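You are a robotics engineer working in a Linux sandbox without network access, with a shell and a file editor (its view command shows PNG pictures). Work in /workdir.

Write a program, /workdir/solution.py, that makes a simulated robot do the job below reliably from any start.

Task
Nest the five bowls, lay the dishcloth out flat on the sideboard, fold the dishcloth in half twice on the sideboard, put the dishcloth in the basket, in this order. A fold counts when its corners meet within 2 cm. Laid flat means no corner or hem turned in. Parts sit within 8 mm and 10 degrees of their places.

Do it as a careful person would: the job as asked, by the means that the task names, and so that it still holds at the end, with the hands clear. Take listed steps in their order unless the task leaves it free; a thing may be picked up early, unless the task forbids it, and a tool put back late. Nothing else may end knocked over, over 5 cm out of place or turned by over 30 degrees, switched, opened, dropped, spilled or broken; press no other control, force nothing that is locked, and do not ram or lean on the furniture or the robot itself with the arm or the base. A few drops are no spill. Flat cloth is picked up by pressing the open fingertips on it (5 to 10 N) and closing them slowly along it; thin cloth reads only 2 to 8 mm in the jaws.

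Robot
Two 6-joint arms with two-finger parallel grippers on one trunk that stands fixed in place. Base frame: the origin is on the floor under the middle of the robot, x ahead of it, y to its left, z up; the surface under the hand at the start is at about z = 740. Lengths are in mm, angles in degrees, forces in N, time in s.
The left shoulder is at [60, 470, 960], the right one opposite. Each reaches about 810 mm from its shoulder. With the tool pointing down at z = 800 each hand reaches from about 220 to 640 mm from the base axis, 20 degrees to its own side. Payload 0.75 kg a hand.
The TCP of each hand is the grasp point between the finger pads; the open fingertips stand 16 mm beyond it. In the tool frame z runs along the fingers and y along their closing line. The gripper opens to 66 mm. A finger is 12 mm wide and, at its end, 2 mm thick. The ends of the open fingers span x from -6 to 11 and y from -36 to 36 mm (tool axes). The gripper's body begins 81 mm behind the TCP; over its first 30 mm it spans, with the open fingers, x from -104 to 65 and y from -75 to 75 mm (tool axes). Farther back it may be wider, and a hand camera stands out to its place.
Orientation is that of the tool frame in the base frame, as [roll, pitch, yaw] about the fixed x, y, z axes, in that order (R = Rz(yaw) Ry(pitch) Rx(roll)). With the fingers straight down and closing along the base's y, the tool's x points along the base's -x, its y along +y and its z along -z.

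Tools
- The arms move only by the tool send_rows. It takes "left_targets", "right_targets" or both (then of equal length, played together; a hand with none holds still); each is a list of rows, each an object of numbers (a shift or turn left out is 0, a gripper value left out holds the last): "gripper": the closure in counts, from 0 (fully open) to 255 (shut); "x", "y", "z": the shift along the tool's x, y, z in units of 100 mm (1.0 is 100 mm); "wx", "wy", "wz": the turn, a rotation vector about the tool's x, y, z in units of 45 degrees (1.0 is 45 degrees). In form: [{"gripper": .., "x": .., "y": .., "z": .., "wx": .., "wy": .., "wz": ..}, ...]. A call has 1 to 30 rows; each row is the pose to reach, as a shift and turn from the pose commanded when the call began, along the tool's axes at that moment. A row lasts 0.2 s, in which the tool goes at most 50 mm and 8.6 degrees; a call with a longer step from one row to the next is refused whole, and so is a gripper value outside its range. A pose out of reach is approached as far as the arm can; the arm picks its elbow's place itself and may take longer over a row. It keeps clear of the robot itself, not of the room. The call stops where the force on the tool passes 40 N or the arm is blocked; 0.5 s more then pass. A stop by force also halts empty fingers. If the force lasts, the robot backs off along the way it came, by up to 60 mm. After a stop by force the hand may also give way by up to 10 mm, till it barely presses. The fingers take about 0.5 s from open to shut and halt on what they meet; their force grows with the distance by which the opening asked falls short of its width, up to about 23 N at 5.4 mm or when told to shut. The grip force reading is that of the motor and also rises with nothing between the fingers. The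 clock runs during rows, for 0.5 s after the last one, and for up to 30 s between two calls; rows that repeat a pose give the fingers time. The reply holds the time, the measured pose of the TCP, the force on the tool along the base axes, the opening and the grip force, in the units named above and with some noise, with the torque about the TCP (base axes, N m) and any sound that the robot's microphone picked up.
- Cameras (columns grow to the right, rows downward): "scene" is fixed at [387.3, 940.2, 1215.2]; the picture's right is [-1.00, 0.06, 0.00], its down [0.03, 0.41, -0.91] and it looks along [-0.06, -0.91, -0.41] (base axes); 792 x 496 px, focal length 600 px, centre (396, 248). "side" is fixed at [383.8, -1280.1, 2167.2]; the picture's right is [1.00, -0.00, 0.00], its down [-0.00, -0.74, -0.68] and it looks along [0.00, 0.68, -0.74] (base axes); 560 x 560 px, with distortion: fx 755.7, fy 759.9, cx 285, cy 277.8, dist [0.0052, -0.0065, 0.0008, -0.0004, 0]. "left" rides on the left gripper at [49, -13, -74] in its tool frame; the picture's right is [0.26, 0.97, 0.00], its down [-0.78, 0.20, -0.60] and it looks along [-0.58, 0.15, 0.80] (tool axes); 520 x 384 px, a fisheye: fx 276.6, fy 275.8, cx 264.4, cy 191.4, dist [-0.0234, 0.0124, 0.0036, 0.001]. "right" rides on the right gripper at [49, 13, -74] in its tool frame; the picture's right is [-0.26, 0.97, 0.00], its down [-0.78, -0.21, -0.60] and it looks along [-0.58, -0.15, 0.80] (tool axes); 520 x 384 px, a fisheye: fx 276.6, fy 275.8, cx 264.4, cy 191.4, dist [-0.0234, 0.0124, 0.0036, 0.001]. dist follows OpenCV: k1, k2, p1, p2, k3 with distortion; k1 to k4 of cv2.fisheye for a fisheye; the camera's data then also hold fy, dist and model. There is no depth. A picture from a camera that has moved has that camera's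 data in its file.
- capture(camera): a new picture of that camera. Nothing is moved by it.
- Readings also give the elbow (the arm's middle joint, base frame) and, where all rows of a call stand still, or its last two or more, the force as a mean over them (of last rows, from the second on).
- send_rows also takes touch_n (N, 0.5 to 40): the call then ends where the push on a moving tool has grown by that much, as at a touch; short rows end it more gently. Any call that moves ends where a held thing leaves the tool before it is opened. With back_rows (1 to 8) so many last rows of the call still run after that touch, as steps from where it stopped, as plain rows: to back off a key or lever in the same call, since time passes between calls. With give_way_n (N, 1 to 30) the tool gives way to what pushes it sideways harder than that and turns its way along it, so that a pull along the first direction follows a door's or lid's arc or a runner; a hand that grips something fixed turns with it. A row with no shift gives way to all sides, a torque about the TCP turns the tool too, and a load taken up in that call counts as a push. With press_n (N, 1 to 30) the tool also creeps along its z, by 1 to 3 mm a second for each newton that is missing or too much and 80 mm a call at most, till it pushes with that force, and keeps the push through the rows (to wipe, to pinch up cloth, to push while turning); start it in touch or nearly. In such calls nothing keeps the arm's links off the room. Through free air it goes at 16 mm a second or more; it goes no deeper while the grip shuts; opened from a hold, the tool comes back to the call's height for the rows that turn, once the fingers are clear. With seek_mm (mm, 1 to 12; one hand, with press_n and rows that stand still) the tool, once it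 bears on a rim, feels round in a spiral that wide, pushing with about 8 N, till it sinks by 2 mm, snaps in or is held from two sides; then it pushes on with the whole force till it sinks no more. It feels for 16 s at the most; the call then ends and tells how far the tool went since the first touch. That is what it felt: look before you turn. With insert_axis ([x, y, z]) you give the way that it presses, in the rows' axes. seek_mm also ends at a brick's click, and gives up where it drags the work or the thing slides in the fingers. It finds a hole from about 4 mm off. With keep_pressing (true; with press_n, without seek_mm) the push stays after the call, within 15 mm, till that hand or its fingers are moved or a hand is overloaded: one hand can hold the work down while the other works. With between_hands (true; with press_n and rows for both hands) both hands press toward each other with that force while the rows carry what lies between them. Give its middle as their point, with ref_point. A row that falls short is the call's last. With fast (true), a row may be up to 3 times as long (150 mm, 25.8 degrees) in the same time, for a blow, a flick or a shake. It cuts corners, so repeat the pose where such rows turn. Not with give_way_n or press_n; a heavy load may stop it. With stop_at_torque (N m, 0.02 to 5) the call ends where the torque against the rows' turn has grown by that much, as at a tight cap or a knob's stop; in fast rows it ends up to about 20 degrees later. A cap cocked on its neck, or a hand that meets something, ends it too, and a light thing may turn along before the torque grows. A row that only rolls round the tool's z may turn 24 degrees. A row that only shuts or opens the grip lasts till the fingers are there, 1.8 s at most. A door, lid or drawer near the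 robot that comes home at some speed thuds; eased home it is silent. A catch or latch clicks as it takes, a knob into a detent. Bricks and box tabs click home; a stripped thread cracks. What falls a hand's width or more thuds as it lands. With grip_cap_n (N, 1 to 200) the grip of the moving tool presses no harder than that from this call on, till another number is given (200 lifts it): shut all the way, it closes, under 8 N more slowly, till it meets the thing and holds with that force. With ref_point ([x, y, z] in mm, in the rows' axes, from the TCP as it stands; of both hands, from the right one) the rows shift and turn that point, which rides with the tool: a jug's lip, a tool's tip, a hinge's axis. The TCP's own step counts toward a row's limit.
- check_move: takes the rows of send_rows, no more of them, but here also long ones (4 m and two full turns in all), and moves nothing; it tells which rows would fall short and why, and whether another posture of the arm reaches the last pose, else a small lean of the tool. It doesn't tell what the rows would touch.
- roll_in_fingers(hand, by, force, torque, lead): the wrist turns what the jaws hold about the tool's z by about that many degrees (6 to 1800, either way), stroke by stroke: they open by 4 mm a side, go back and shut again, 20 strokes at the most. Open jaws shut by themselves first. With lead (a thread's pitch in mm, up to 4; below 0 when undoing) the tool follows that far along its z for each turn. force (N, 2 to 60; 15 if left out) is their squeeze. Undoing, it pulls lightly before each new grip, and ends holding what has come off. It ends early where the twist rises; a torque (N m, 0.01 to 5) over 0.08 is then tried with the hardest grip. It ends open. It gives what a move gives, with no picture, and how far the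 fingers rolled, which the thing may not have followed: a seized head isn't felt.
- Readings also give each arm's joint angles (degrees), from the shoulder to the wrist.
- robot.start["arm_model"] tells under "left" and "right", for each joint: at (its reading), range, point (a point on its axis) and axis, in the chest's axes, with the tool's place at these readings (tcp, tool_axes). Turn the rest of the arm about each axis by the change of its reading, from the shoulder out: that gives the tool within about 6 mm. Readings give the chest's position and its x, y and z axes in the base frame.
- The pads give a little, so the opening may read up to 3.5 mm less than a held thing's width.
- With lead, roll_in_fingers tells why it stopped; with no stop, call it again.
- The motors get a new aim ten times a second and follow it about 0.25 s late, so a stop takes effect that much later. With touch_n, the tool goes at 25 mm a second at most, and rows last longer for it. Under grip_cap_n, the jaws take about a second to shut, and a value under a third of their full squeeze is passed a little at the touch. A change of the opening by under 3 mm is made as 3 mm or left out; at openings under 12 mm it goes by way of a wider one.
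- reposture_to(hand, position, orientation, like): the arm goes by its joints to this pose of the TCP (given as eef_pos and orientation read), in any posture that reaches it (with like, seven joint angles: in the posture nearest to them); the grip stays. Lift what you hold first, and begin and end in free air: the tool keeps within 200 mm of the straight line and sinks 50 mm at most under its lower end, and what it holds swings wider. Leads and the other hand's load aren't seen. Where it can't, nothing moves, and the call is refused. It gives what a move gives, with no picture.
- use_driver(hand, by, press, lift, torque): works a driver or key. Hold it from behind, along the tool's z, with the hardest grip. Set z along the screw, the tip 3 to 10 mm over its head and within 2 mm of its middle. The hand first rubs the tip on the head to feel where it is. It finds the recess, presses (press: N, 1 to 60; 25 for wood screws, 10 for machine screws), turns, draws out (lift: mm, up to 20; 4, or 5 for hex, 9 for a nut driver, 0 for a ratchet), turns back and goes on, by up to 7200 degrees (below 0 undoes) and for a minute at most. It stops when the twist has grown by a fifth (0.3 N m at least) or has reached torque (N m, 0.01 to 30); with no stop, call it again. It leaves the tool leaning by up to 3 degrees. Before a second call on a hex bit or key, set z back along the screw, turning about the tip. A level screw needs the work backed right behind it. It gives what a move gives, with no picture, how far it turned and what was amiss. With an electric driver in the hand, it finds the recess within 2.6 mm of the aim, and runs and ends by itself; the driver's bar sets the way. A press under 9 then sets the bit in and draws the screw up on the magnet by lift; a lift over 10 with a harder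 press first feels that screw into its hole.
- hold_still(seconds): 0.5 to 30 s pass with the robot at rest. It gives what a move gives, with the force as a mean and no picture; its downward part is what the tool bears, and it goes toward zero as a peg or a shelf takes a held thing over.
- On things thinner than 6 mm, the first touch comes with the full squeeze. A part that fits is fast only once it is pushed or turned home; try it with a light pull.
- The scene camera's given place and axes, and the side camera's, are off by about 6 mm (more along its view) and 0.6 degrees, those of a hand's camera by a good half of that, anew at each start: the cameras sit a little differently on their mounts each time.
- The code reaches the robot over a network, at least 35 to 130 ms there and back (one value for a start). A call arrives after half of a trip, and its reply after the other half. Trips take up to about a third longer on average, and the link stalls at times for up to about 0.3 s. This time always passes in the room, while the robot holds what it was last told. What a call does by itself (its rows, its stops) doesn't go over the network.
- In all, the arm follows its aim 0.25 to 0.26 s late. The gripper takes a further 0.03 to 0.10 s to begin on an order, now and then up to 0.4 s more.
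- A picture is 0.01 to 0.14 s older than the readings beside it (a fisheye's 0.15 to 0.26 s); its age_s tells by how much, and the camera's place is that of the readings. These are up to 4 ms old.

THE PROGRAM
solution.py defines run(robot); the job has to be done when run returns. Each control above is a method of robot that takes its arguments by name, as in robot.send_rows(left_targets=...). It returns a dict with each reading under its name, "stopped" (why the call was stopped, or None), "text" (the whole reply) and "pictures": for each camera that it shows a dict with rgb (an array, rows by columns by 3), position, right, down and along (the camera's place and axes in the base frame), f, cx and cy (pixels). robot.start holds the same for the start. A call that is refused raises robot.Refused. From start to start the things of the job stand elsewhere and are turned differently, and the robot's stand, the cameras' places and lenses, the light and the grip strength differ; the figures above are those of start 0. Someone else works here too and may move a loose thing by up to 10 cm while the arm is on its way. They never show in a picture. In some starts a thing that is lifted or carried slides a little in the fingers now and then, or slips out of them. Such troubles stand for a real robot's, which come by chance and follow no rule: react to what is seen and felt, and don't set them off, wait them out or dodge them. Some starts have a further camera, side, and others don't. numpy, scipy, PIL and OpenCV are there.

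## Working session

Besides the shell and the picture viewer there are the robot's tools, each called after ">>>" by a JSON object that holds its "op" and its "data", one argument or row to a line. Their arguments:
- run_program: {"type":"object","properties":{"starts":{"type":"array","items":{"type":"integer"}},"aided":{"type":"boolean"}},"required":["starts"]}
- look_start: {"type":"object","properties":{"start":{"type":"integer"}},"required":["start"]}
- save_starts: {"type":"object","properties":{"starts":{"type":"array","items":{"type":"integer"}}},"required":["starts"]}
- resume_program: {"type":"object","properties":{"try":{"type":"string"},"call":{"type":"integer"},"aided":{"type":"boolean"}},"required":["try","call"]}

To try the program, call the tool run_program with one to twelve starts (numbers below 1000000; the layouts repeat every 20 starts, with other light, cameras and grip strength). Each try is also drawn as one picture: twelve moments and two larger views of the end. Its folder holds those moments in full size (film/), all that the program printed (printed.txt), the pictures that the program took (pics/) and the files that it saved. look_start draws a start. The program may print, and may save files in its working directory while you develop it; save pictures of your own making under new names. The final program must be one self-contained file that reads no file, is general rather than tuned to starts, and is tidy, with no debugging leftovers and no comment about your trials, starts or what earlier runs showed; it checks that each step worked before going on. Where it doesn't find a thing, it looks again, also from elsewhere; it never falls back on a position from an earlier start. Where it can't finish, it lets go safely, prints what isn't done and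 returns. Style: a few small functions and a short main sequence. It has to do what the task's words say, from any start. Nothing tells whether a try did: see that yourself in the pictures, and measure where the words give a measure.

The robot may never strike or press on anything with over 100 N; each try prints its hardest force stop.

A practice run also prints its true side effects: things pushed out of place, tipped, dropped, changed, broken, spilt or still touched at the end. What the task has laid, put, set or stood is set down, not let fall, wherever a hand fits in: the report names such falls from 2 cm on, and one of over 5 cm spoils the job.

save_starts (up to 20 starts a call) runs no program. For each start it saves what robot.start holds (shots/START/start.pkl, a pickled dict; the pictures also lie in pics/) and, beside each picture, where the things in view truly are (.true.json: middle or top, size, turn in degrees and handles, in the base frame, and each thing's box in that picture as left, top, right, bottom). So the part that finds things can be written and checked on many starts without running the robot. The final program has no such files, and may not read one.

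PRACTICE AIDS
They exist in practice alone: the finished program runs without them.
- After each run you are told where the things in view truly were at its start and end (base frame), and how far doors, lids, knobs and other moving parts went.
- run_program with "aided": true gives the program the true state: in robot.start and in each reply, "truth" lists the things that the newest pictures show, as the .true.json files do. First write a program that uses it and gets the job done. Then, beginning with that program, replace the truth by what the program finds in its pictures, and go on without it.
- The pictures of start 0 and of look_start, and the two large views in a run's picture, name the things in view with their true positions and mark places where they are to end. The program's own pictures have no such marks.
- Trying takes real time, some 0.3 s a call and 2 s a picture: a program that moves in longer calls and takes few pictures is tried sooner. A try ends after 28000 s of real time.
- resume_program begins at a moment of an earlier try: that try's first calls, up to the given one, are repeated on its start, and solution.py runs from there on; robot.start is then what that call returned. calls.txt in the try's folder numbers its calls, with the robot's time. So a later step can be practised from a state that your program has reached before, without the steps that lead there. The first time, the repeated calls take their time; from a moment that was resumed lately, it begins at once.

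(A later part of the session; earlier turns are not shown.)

View /workdir/v/scene0.jpg

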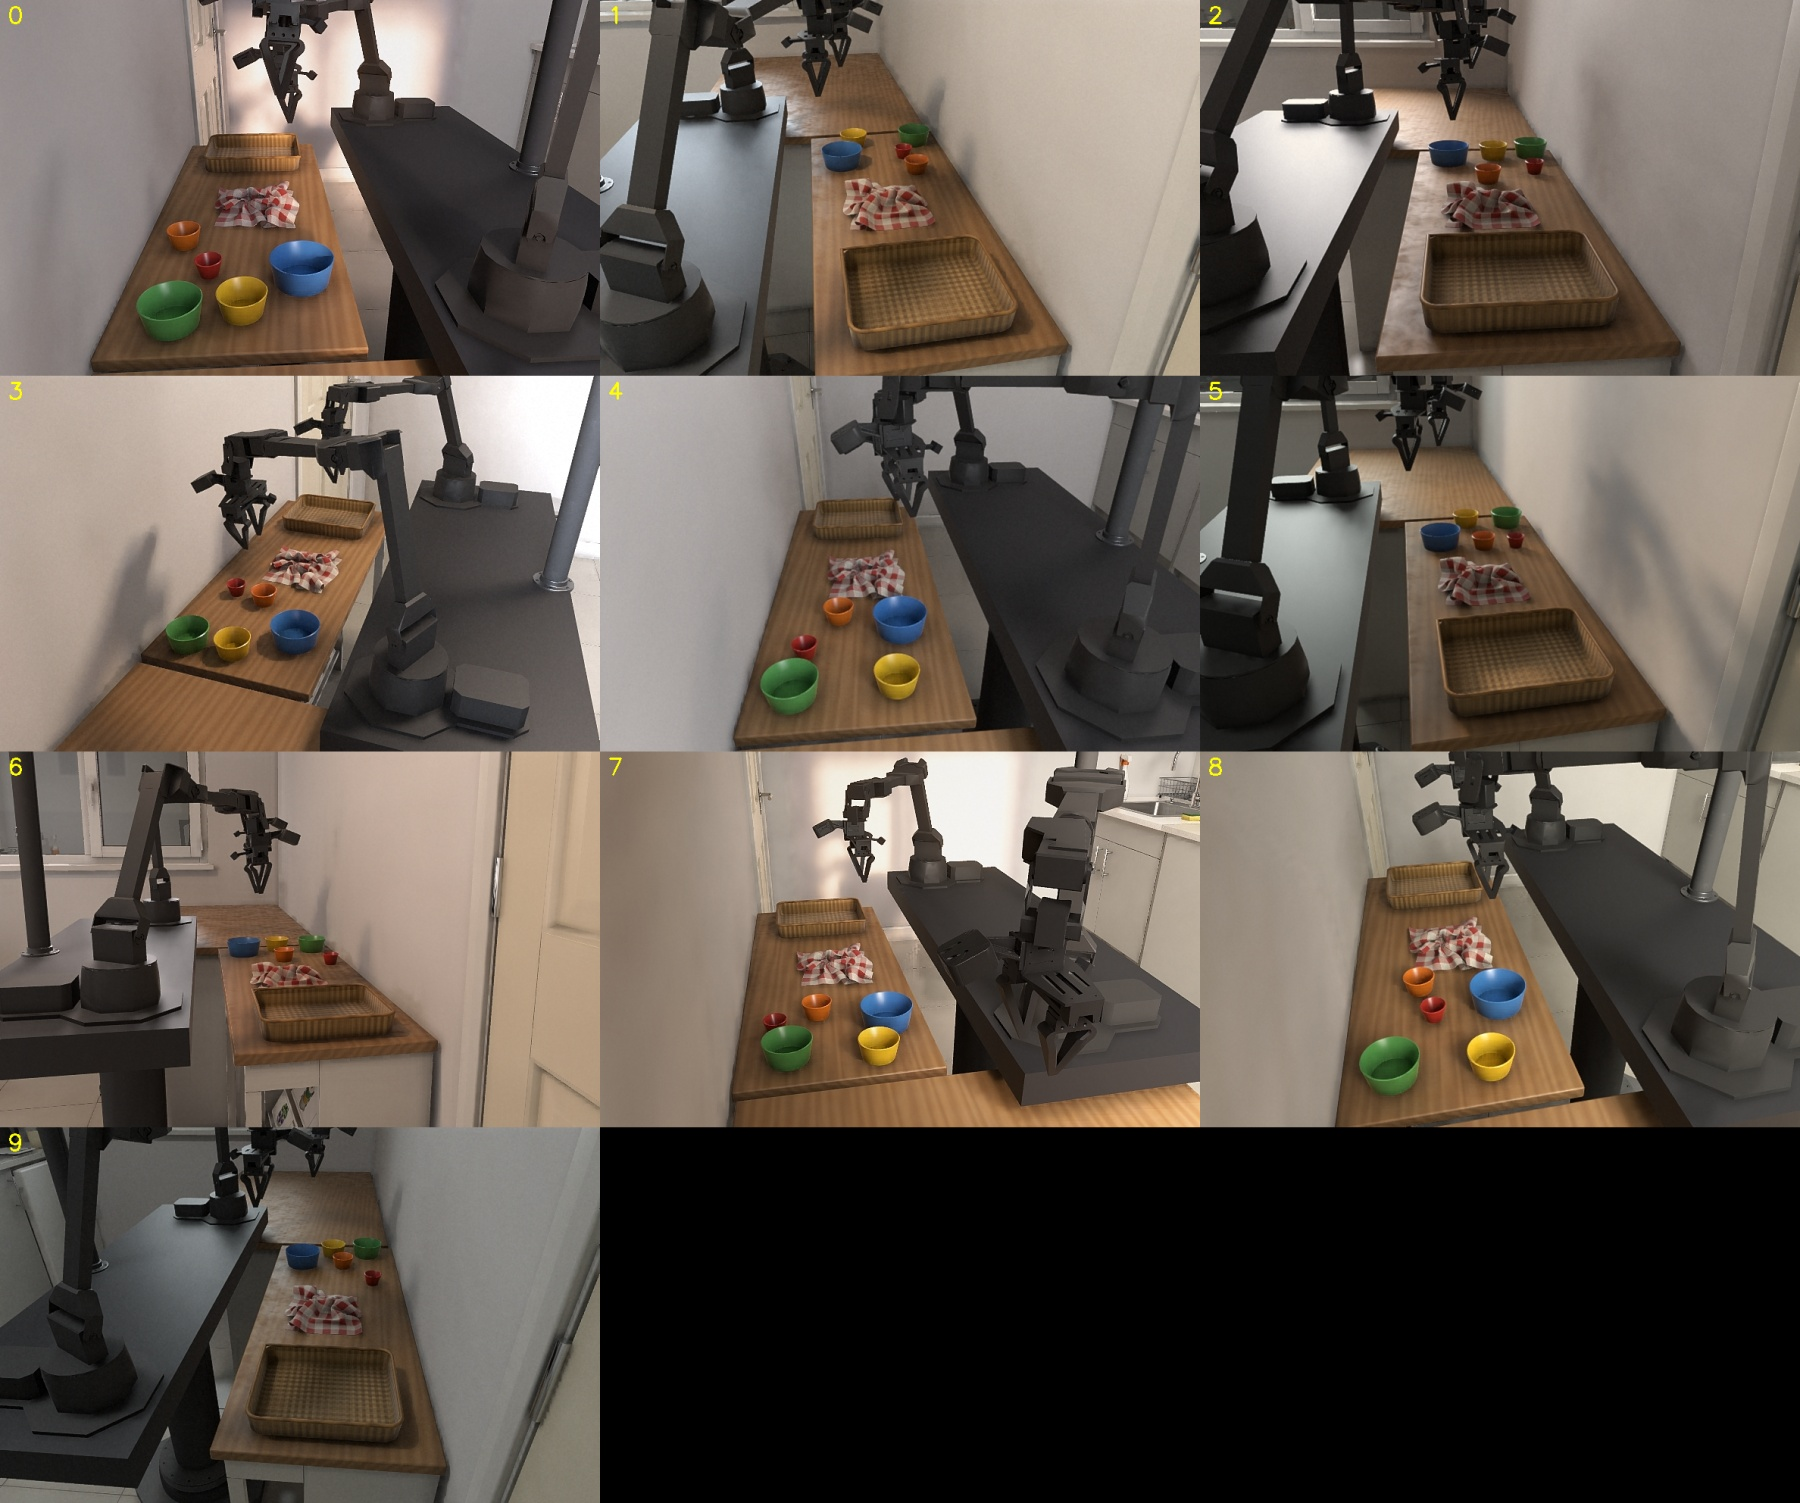

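View /workdir/v/right0.jpg

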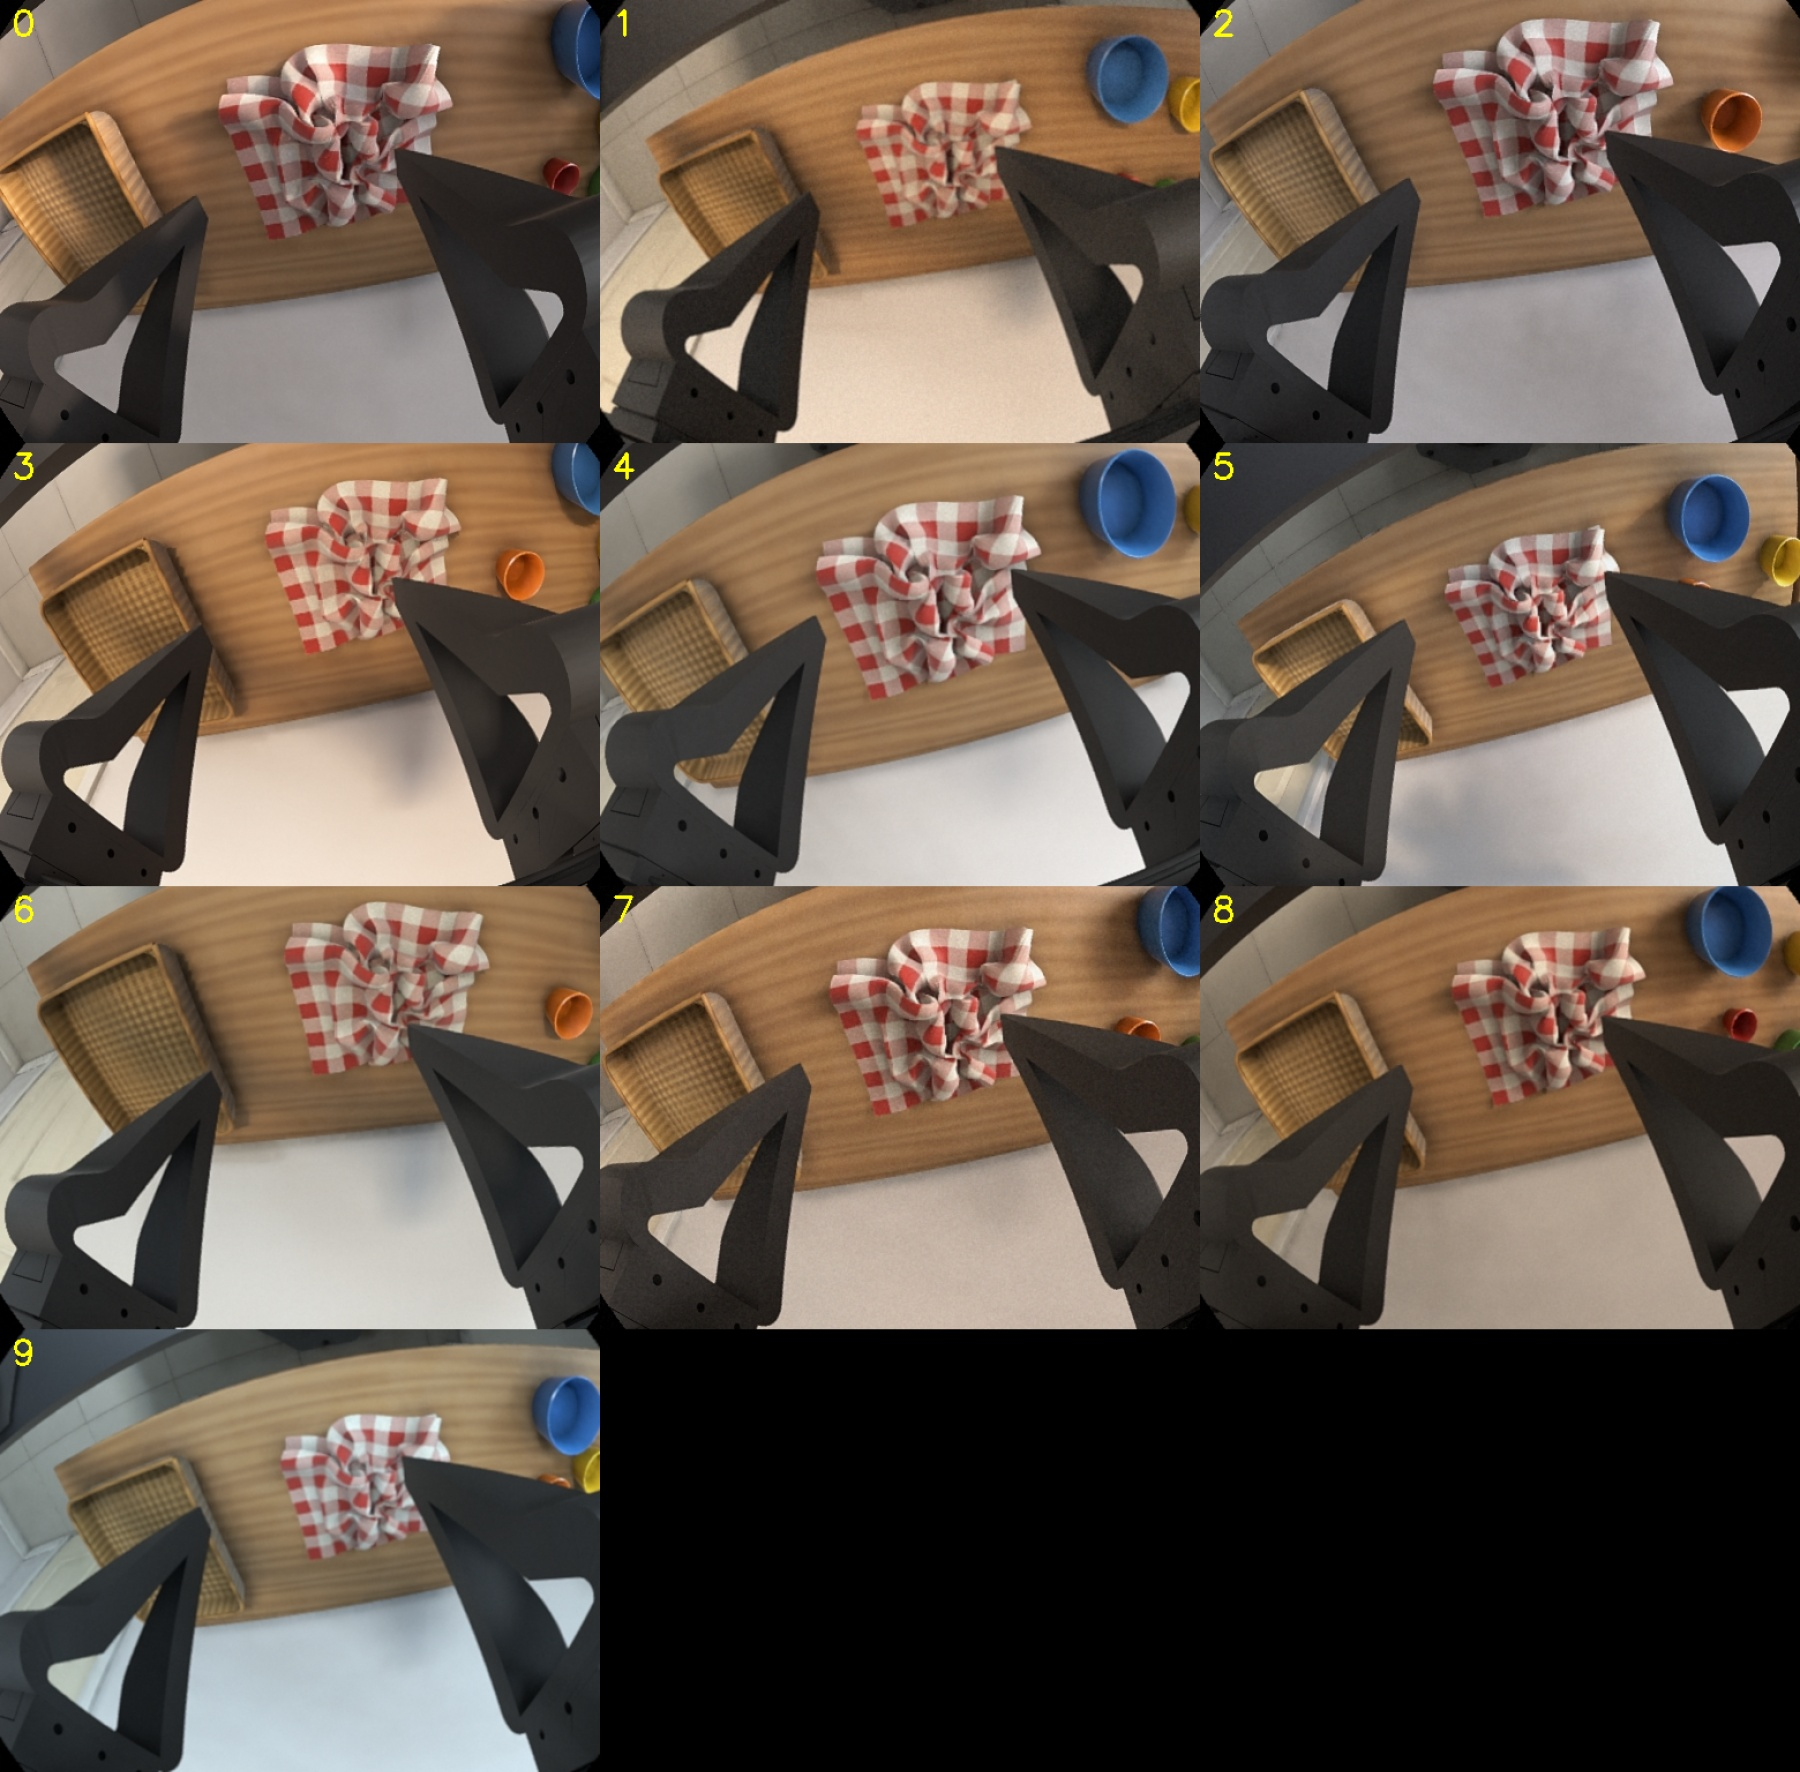

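View /workdir/v/scene1.jpg

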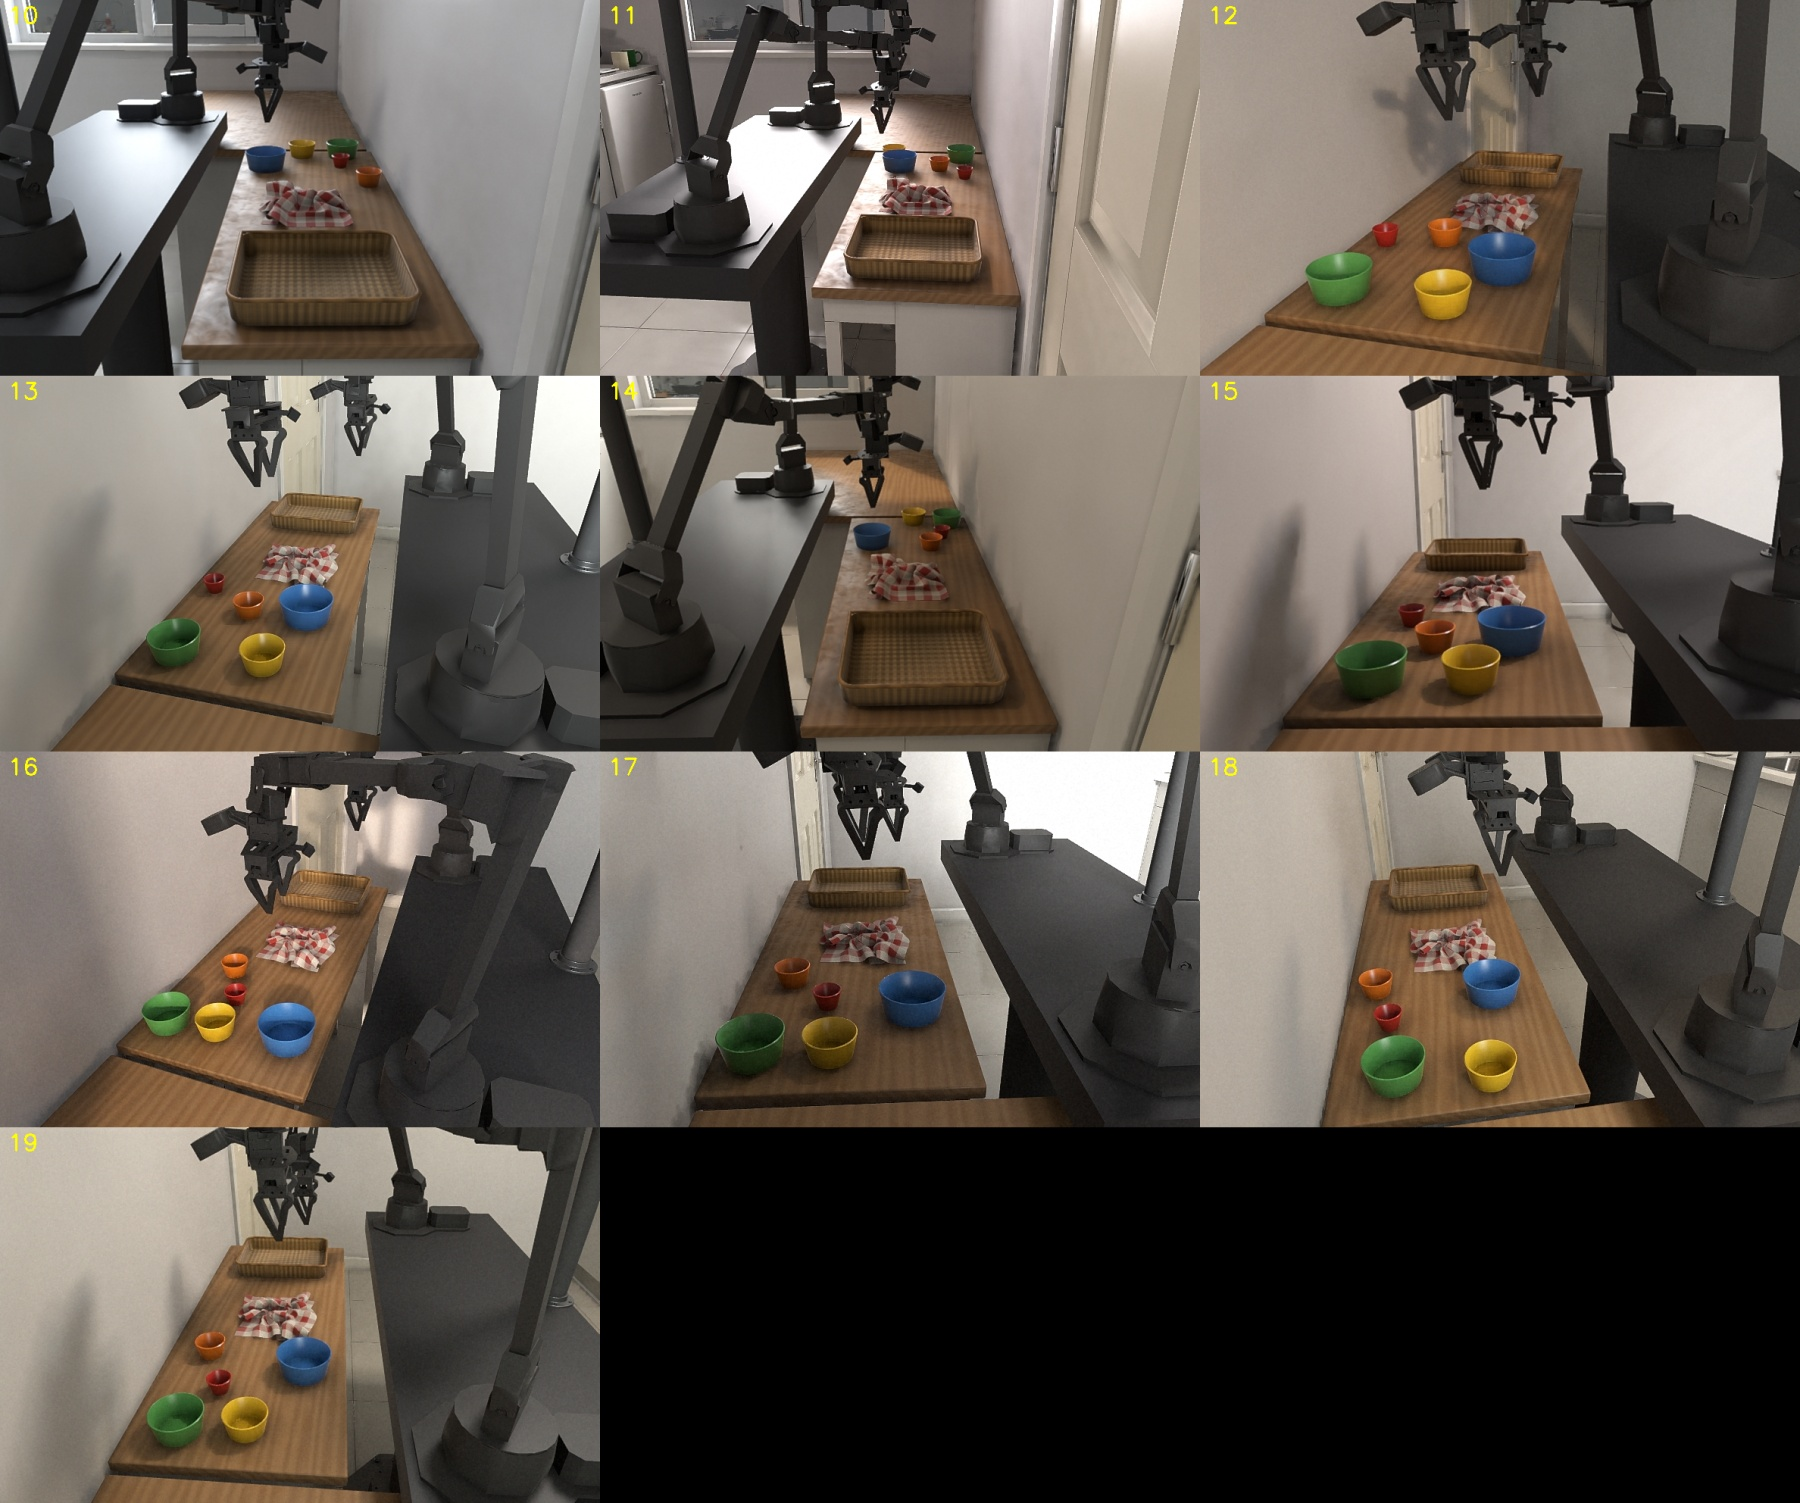

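```bash
cd /workdir; mkdir -p dev; cat > dev/lib0.py <<'EOF'
import time, pickle
import numpy as np, cv2
from scipy.spatial.transform import Rotation as Rot

DOWN = np.diag([-1.0, 1.0, -1.0])
def rz(a): return Rot.from_euler('z', a, degrees=True).as_matrix()
def ry(a): return Rot.from_euler('y', a, degrees=True).as_matrix()
def rx(a): return Rot.from_euler('x', a, degrees=True).as_matrix()
def pose_R(yaw=0, tilt=0, heading=0):
    """tilt: fingers lean toward heading"""
    return rz(heading) @ ry(-tilt) @ rz(-heading) @ rz(yaw) @ DOWN

class Rig:
    def __init__(s, robot):
        s.robot = robot; s.last = robot.start; s.log = []
        s.cmd = {h: s.pose(h) for h in ('left', 'right')}
    def pose(s, h):
        return np.array(s.last[h + '_eef_pos'], float), Rot.from_euler('xyz', s.last[h + '_orientation'], degrees=True).as_matrix()
    def note(s, r, tag):
        if 'left_eef_pos' in r: s.last = r
        s.log.append((tag, r, dict(s.cmd)))
        return r
    def rows(s, h, path):
        p0, R0 = s.cmd[h]; out = []
        for p, R, g in path:
            d = R0.T @ (p - p0) / 100; w = Rot.from_matrix(R0.T @ R).as_rotvec(degrees=True) / 45
            row = dict(x=d[0], y=d[1], z=d[2], wx=w[0], wy=w[1], wz=w[2])
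            if g is not None: row['gripper'] = g
            out.append({k: float(v) for k, v in row.items()})
        return out
    def play(s, paths, tag='', **kw):
        n = len(next(iter(paths.values())))
        for i in range(0, n, 30):
            a = {h + '_targets': s.rows(h, P[i:i + 30]) for h, P in paths.items()}
            r = s.robot.send_rows(**a, **kw)
            for h, P in paths.items(): s.cmd[h] = P[i:i + 30][-1][:2]
            s.note(r, tag)
            if r['stopped']:
                print('STOP', r['stopped'])
                for h in paths: s.cmd[h] = s.pose(h)
                break
        return r
    def move(s, goals, step=40, g=None, hold=0, tag='', **kw):
        goals = {h: (np.array(p, float), s.cmd[h][1] if R is None else R) for h, (p, R) in goals.items()}
        n = 1
        for h, (p, R) in goals.items():
            p0, R0 = s.cmd[h]
            n = max(n, int(np.ceil(np.linalg.norm(p - p0) / step)), int(np.ceil(np.degrees(Rot.from_matrix(R0.T @ R).magnitude()) / 8)))
        paths = {}
        for h, (p, R) in goals.items():
            p0, R0 = s.cmd[h]; w = Rot.from_matrix(R0.T @ R).as_rotvec()
            paths[h] = [(p0 + (p - p0) * k / n, R0 @ Rot.from_rotvec(w * k / n).as_matrix(), g) for k in list(range(1, n + 1)) + [n] * hold]
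        return s.play(paths, tag, **kw)
    def cap(s, cam, tag=''):
        return s.note(s.robot.capture(camera=cam), 'cap ' + tag)
    def show(s, h, tag=''):
        p, R = s.pose(h); pc, Rc = s.cmd[h]
        print(tag, h, 't', s.last['t'], 'pos', p.round(1), 'err', (p - pc).round(1), 'rot', Rot.from_matrix(R @ Rc.T).as_rotvec(degrees=True).round(1), 'F', s.last[h + '_force'], 'w', s.last[h + '_width'], s.last[h + '_gripper_force'])
    def save(s):
        pickle.dump(s.log, open('log.pkl', 'wb'))
EOF
cat > dev/e1.py <<'EOF'
def run(robot):
    import os
    print(os.getcwd(), os.listdir('.'), [a for a in dir(robot) if not a.startswith('_')])
    g = Rig(robot)
    print(robot.start.get('truth'))
    t0=time.time()
    r = g.move({'right': ([380, -200, 950], pose_R())})
    print(r.keys(), r['text'], list(r['pictures']), time.time()-t0)
    for p, R in [([350, 280, 950], pose_R()), ([400, 280, 880], pose_R()), ([400, 280, 880], pose_R(45)), ([400, 280, 880], pose_R(-45)), ([400, 280, 880], pose_R(-90)),
                 ([400, 280, 880], pose_R(0, 25)), ([500, 280, 880], pose_R(0, 25)), ([400, 280, 900], pose_R(0, -20)), ([350, 100, 900], pose_R(0)), ([450, 100, 900], pose_R(0, 20)), ([330, 350, 900], pose_R(0))]:
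        t0=time.time()
        g.move({'left': (p, R)}, hold=1); g.show('left')
        t1=time.time()
        r = g.cap('left')
        print(t1-t0, time.time()-t1)
    print(r.keys(), r['text'])
    for d in [(2,0,0),(2,0,0),(2,0,0),(-2,0,0),(-2,0,0),(-2,0,0),(0,2,0),(0,2,0),(0,2,0),(0,-2,0),(0,-2,0),(0,-2,0),(0,0,2),(0,0,2),(0,0,2),(0,0,-2),(0,0,-2),(0,0,-2)]:
        g.move({'left': (g.cmd['left'][0]+d, None)}); g.show('left', str(d))
    g.move({'left': ([330, 350, 900], None)}, g=255, hold=3); g.show('left'); g.cap('left')
    g.cap('scene')
    g.save()
EOF
cat dev/lib0.py dev/e1.py > solution.py
```

```text
(no output)
```

>>> {"op": "run_program", "data": {
  "starts": [0],
  "aided": true
}}

```text
start 0: the program ran to its end; ended at 42 s after 44 calls; force stops 0; side effects: none; picture: runs/002_start0/film.png
truly, at the start (base frame, mm): blue prep bowl middle [337.0, 271.0, 765.0], turned -92.0 degrees; green prep bowl middle [542.0, 370.0, 763.0], turned -90.0 degrees; yellow prep bowl middle [436.0, 351.0, 761.0], turned -90.0 degrees; orange prep bowl middle [562.0, 136.0, 759.0], turned -85.0 degrees; red prep bowl middle [501.0, 243.0, 757.0], turned -108.0 degrees; dishcloth middle [417.0, -28.0, 753.0], its own corners [[337.0, 77.0, 741.0], [332.0, -116.0, 741.0], [520.0, -131.0, 751.0], [513.0, 60.0, 741.0]], 40% lying open; sideboard top [448.0, -30.0, 740.0], turned 90.0 degrees; cloth basket top [440.0, -355.0, 744.0], turned -90.0 degrees; basket middle [440.0, -355.0, 762.0], turned -90.0 degrees
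truly, at the end (base frame, mm): blue prep bowl middle [337.0, 271.0, 765.0], turned -92.0 degrees; green prep bowl middle [542.0, 370.0, 763.0], turned -90.0 degrees; yellow prep bowl middle [436.0, 351.0, 761.0], turned -90.0 degrees; orange prep bowl middle [562.0, 136.0, 759.0], turned -85.0 degrees; red prep bowl middle [501.0, 243.0, 757.0], turned -108.0 degrees; dishcloth middle [417.0, -28.0, 753.0], its own corners [[337.0, 77.0, 741.0], [332.0, -116.0, 741.0], [520.0, -131.0, 751.0], [513.0, 60.0, 741.0]], 40% lying open; sideboard top [448.0, -30.0, 740.0], turned 90.0 degrees; cloth basket top [440.0, -355.0, 744.0], turned -90.0 degrees; basket middle [440.0, -355.0, 762.0], turned -90.0 degrees
97576904 2.169408082962036
 left t 24.9 pos [332.  349.  896.2] err [ 2.  -1.  -3.8] rot [ 0.   0.3 -0.1] F [5.5, -4.0, -1.7] w 65.9 0.1
3.3043954372406006 1.5639119148254395
dict_keys(['stopped', 'text', 'taken', 'truth', 'pictures']) taken
(2, 0, 0) left t 25.8 pos [331.4 349.7 896.1] err [-0.6 -0.3 -3.9] rot [ 0.1  0.4 -0.1] F [2.7, -1.1, -2.6] w 65.9 0.0
(2, 0, 0) left t 26.6 pos [331.8 350.6 896.4] err [-2.2  0.6 -3.6] rot [ 0.1  0.4 -0.1] F [-1.0, -0.3, -3.3] w 65.9 0.0
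(2, 0, 0) left t 27.4 pos [333.9 350.4 897.7] err [-2.1  0.4 -2.3] rot [ 0.   0.2 -0.1] F [-2.3, -0.1, -3.1] w 65.9 0.0
(-2, 0, 0) left t 28.2 pos [334.  350.4 897.9] err [ 0.   0.4 -2.1] rot [ 0.   0.2 -0.1] F [1.3, -0.7, -1.4] w 65.9 0.1
(-2, 0, 0) left t 29.0 pos [334.  350.4 897.9] err [ 2.   0.4 -2.1] rot [ 0.   0.2 -0.1] F [4.8, -2.2, 0.3] w 65.9 0.1
(-2, 0, 0) left t 29.8 pos [331.4 350.3 896.6] err [ 1.4  0.3 -3.4] rot [ 0.1  0.5 -0.1] F [6.3, -2.4, -1.6] w 65.9 0.1
(0, 2, 0) left t 30.6 pos [330.5 351.5 896.5] err [ 0.5 -0.5 -3.5] rot [ 0.1  0.5 -0. ] F [4.7, -3.2, -2.1] w 65.9 0.0
(0, 2, 0) left t 31.5 pos [330.7 353.  896. ] err [ 0.7 -1.  -4. ] rot [ 0.2  0.6 -0.1] F [4.8, -3.3, -0.7] w 65.9 0.1
(0, 2, 0) left t 32.3 pos [331.1 354.7 896.3] err [ 1.1 -1.3 -3.7] rot [ 0.1  0.6 -0.1] F [5.8, -3.8, -1.6] w 65.9 0.2
(0, -2, 0) left t 33.1 pos [330.7 354.6 896.2] err [ 0.7  0.6 -3.8] rot [ 0.1  0.6 -0.1] F [4.3, -1.3, -2.4] w 65.9 0.1
(0, -2, 0) left t 33.9 pos [330.1 353.6 896.4] err [ 0.1  1.6 -3.6] rot [ 0.1  0.6 -0.1] F [2.6, 0.4, -1.7] w 65.9 0.0
(0, -2, 0) left t 34.7 pos [329.3 351.7 896.5] err [-0.7  1.7 -3.5] rot [ 0.1  0.6 -0. ] F [1.9, -0.4, -2.0] w 65.9 0.1
(0, 0, 2) left t 35.5 pos [328.5 352.  896.7] err [-1.5  2.  -5.3] rot [ 0.2  0.8 -0. ] F [1.0, 0.9, -4.0] w 65.9 0.1
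(0, 0, 2) left t 36.3 pos [327.5 352.2 896.8] err [-2.5  2.2 -7.2] rot [ 0.4  1.1 -0. ] F [-0.3, 0.6, -4.7] w 65.9 0.1
(0, 0, 2) left t 37.1 pos [327.4 352.2 898.4] err [-2.6  2.2 -7.6] rot [ 0.4  1.2 -0. ] F [1.3, -0.7, -3.8] w 65.9 0.0
(0, 0, -2) left t 37.9 pos [327.9 351.4 899.2] err [-2.1  1.4 -4.8] rot [ 0.4  1.  -0. ] F [1.8, -0.6, -2.0] w 65.9 0.1
(0, 0, -2) left t 38.7 pos [328.9 351.2 899.2] err [-1.1  1.2 -2.8] rot [ 0.2  0.7 -0.1] F [1.1, 0.2, -1.3] w 65.9 0.1
(0, 0, -2) left t 39.5 pos [330.1 350.5 899. ] err [ 0.1  0.5 -1. ] rot [ 0.1  0.4 -0.1] F [2.7, -1.4, 0.0] w 65.9 0.0
 left t 41.3 pos [330.6 349.9 899.1] err [ 0.6 -0.1 -0.9] rot [-0.1  0.2  0. ] F [1.1, -0.9, -1.6] w 0.0 18.2
```

```bash
cd /workdir; ls runs/002_start0 runs/002_start0/pics | head -70; head -c 7000 runs/002_start0/printed.txt | cut -c1-1500 | tail -n +1 | grep -v "^\[{" | head -60; head -5 runs/002_start0/calls.txt
```

```text
runs/002_start0:
calls.txt
film
film.png
log.pkl
pics
printed.txt
solution.py

runs/002_start0/pics:
000_left.json
000_left.png
000_right.json
000_right.png
000_scene.json
000_scene.png
000_side.json
000_side.png
003_left.json
003_left.png
005_left.json
005_left.png
008_left.json
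008_left.png
010_left.json
010_left.png
013_left.json
013_left.png
015_left.json
015_left.png
018_left.json
018_left.png
020_left.json
020_left.png
022_left.json
022_left.png
025_left.json
025_left.png
027_left.json
027_left.png
050_left.json
050_left.png
051_scene.json
051_scene.png
/workdir/runs/002_start0 ['.link', 'solution.py', 'printed.txt', 'pics'] ['Refused', 'start']
dict_keys(['stopped', 'text', 't', 'left_eef_pos', 'left_orientation', 'left_force', 'left_moment', 'left_width', 'left_gripper_force', 'left_joint angles', 'left_elbow', 'right_eef_pos', 'right_orientation', 'right_force', 'right_moment', 'right_width', 'right_gripper_force', 'right_joint angles', 'right_elbow', "right joints allow a turn about the tool's z of", 'chest position', 'chest axes', 'truth', 'pictures']) t: 1.4
left_eef_pos: [366.2, 313.0, 1093.9]
left_orientation: [179.8, -0.5, 180.0]
left_force: [-0.7, 0.1, -0.6]
left_moment: [0.04, 0.05, 0.0]
left_width: 65.9
left_gripper_force: 0.1
left_joint angles: [27.1, -2.2, 0.0, 86.2, 0.1, 96.6, 27.0]
left_elbow: [102.8, 448.0, 1262.1]
right_eef_pos: [380.1, -197.5, 942.7]
right_orientation: [-179.4, -0.9, 179.9]
right_force: [6.2, 5.4, 1.1]
right_moment: [-0.07, 0.16, -0.03]
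right_width: 65.9
right_gripper_force: 0.1
right_joint angles: [40.3, 15.6, 0.0, 91.9, 0.2, 73.6, 40.3]
right_elbow: [165.0, -381.3, 1233.1]
right joints allow a turn about the tool's z of: [130.0, -210.0]
chest position: [0.0, -0.0, 960.0]
chest axes: [[1.0, 0.0, 0.0], [0.0, 1.0, 0.0], [0.0, 0.0, 1.0]] [] 1.9036409854888916
 left t 3.0 pos [352.8 279.9 955.4] err [ 2.8 -0.1  5.4] rot [-0.3 -0.5  0.2] F [0.5, 0.4, 2.4] w 65.9 0.1
2.1825129985809326 1.7238521575927734
 left t 4.5 pos [397.6 279.6 882.1] err [-2.4 -0.4  2.1] rot [0.1 0.2 0.2] F [-6.0, 3.0, 0.2] w 65.9 0.0
2.0993809700012207 1.5375182628631592
 left t 6.6 pos [400.3 279.7 881.9] err [ 0.3 -0.3  1.9] rot [-0.1 -0.3 -0.3] F [-1.8, -0.3, 1.5] w 65.9 0.0
3.2127511501312256 2.076202630996704
 left t 9.9 pos [400.  280.1 881.8] err [0.  0.1 1.8] rot [-0.1 -0.1  0.2] F [-3.4, 1.7, 0.0] w 65.9 0.0
3.7090277671813965 1.6128935813903809
 left t 12.0 pos [399.9 279.8 881.9] err [-0.1 -0.2  1.9] rot [-0.1 -0.   0.2] F [-4.6, 1.5, -0.5] w 65.9 0.1
2.966470956802368 2.126030445098877
 left t 15.5 pos [400.6 281.5 874. ] err [ 0.6  1.5 -6. ] rot [0.7 0.6 0.2] F [4.2, -3.5, -3.6] w 65.9 0.1
4.745712995529175 1.7733161449432373
 left t 17.0 pos [498.7 280.6 882.3] err [-1.3  0.6  2.3] rot [-0.1 -0.2 -0.1] F [-7.0, 2.3, 0.3] w 65.9 0.0
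2.0587105751037598 2.07291316986084
 left t 19.1 pos [399.3 279.9 902.6] err [-0.7 -0.1  2.6] rot [ 0.1 -0.2 -0.2] F [-7.5, 3.6, 0.2] w 65.9 0.0
2.897707462310791 1.597012996673584
 left t 21.0 pos [349.4 103.3 901.5] err [-0.6  3.3  1.5] rot [ 0.3  0.2 -0.1] F [-5.4, 6.7, 0.2] w 65.9 0.1
2.7268028259277344 1.7620704174041748
 left t 22.6 pos [447.6 101.3 900.9] err [-2.4  1.3  0.9] rot [ 0.7  0.2 -0.2] F [-5.7, 5.8, 0.9] w 65.9 0.1
2.1224868297576904 2.169408082962036
 left t 24.9 pos [332.  349.  896.2] err [ 2.  -1.  -3.8] rot [ 0.   0.3 -0.1] F [5.5, -4.0, -1.7] w 65.9 0.1
3.3043954372406006 1.5639119148254395
dict_keys(['stopped', 'text', 'taken', 'truth', 'pictures']) taken
(2, 0, 0) left t 25.8 pos [331.4 349.7 896.1] err [-0.6 -0.3 -3.9] rot [ 0.1  0.4 -0.1] F [2.7, -1.1, -2.6] w 65.9 0.0
(2, 0, 0) left t 26.6 pos [331.8 350.6 896.4] err [-2.2  0.6 -3.6] rot [ 0.1  0.4 -0.1] F [-1.0, -0.3, -3.3] w 65.9 0.0
(2, 0, 0) left t 27.4 pos [333.9 350.4 897.7] err [-2.1  0.4 -2.3] rot [ 0.   0.2 -0.1] F [-2.3, -0.1, -3.1] w 65.9 0.0
(-2, 0, 0) left t 28.2 pos [334.  350.4 897.9] err [ 0.   0.4 -2.1] rot [ 0.   0.2 -0.1] F [1.3, -0.7, -1.4] w 65.9 0.1
(-2, 0, 0) left t 29.0 pos [334.  350.4 897.9] err [ 2.   0.4 -2.1] rot [ 0.   0.2 -0.1] F [4.8, -2.2, 0.3] w 65.9 0.1
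(-2, 0, 0) left t 29.8 pos [331.4 350.3 896.6] err [ 1.4  0.3 -3.4] rot [ 0.1  0.5 -0.1] F [6.3, -2.4, -1.6] w 65.9 0.1
(0, 2, 0) left t 30.6 pos [330.5 351.5 896.5] err [ 0.5 -0.5 -3.5] rot [ 0.1  0.5 -0. ] F [4.7, -3.2, -2.1] w 65.9 0.0
(0, 2, 0) left t 31.5 pos [330.7 353.  896. ] err [ 0.7 -1.  -4. ] rot [ 0.2  0.6 -0.1] F [4.8, -3.3, -0.7] w 65.9 0.1
(0, 2, 0) left t 32.3 pos [331.1 354.7 896.3] err [ 1.1 -1.3 -3.7] rot [ 0.1  0.6 -0.1] F [5.8, -3.8, -1.6] w 65.9 0.2
(0, -2, 0) left t 33.1 pos [330.7 354.6 896.2] err [ 0.7  0.6 -3.8] rot [ 0.1  0.6 -0.1] F [4.3, -1.3, -2.4] w 65.9 0.1
(0, -2, 0) left t 33.9 pos [330.1 353.6 896.4] err [ 0.1  1.6 -3.6] rot [ 0.1  0.6 -0.1] F [2.6, 0.4, -1.7] w 65.9 0.0
(0, -2, 0) left t 34.7 pos [329.3 351.7 896.5] err [-0.7  1.7 -3.5] rot [ 0.1  0.6 -0. ] F [1.9, -0.4, -2.0] w 65.9 0.1
(0, 0, 2) left t 35.5 pos [328.5 352.  896.7] err [-1.5  2.  -5.3] rot [ 0.2  0.8 -0. ] F [1.0, 0.9, -4.0] w 65.9 0.1
(0, 0, 2) left t 36.3 pos [327.5 352.2 896.8] err [-2.5  2.2 -7.2] rot [ 0.4  1.1 -0. ] F [-0.3, 0.6, -4.7] w 65.9 0.1
(0, 0, 2) left t 37.1 pos [327.4 352.2 898.4] err [-2.6  2.2 -7.6] rot [ 0.4  1.2 -0. ] F [1.3, -0.7, -3.8] w 65.9 0.0
(0, 0, -2) left t 37.9 pos [327.9 351.4 899.2] err [-2.1  1.4 -4.8] rot [ 0.4  1.  -0. ] F [1.8, -0.6, -2.0] w 65.9 0.1
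1 1.4 s send_rows
2 3.0 s send_rows
3 3.1 s capture
4 4.5 s send_rows
5 4.6 s capture
```

```bash
cd /workdir; cat > dev/mont.py <<'EOF'
import sys,cv2,numpy as np,os
def mont(ims,out,cols=3,w=520):
    L=[]
    for im,name in ims:
        im=cv2.resize(im,(w,int(im.shape[0]*w/im.shape[1])),interpolation=cv2.INTER_AREA if im.shape[1]>w else cv2.INTER_CUBIC)
        cv2.putText(im,name,(8,20),0,0.55,(0,255,255),2); L.append(im)
    h=max(i.shape[0] for i in L)
    L=[np.vstack([i,np.zeros((h-i.shape[0],w,3),np.uint8)]) for i in L]
    while len(L)%cols: L.append(L[0]*0)
    cv2.imwrite(out,np.vstack([np.hstack(L[i:i+cols]) for i in range(0,len(L),cols)]),[cv2.IMWRITE_JPEG_QUALITY,92])
if __name__=='__main__':
    out,cols,w=sys.argv[1],int(sys.argv[2]),int(sys.argv[3])
    mont([(cv2.imread(f),os.path.basename(f)[:-4]) for f in sys.argv[4:]],out,cols,w)
EOF
python3 dev/mont.py v/m.jpg 3 480 runs/002_start0/pics/0[0-5][1-9]_left.png runs/002_start0/pics/0[125]0_left.png
```

```text
(no output)
```

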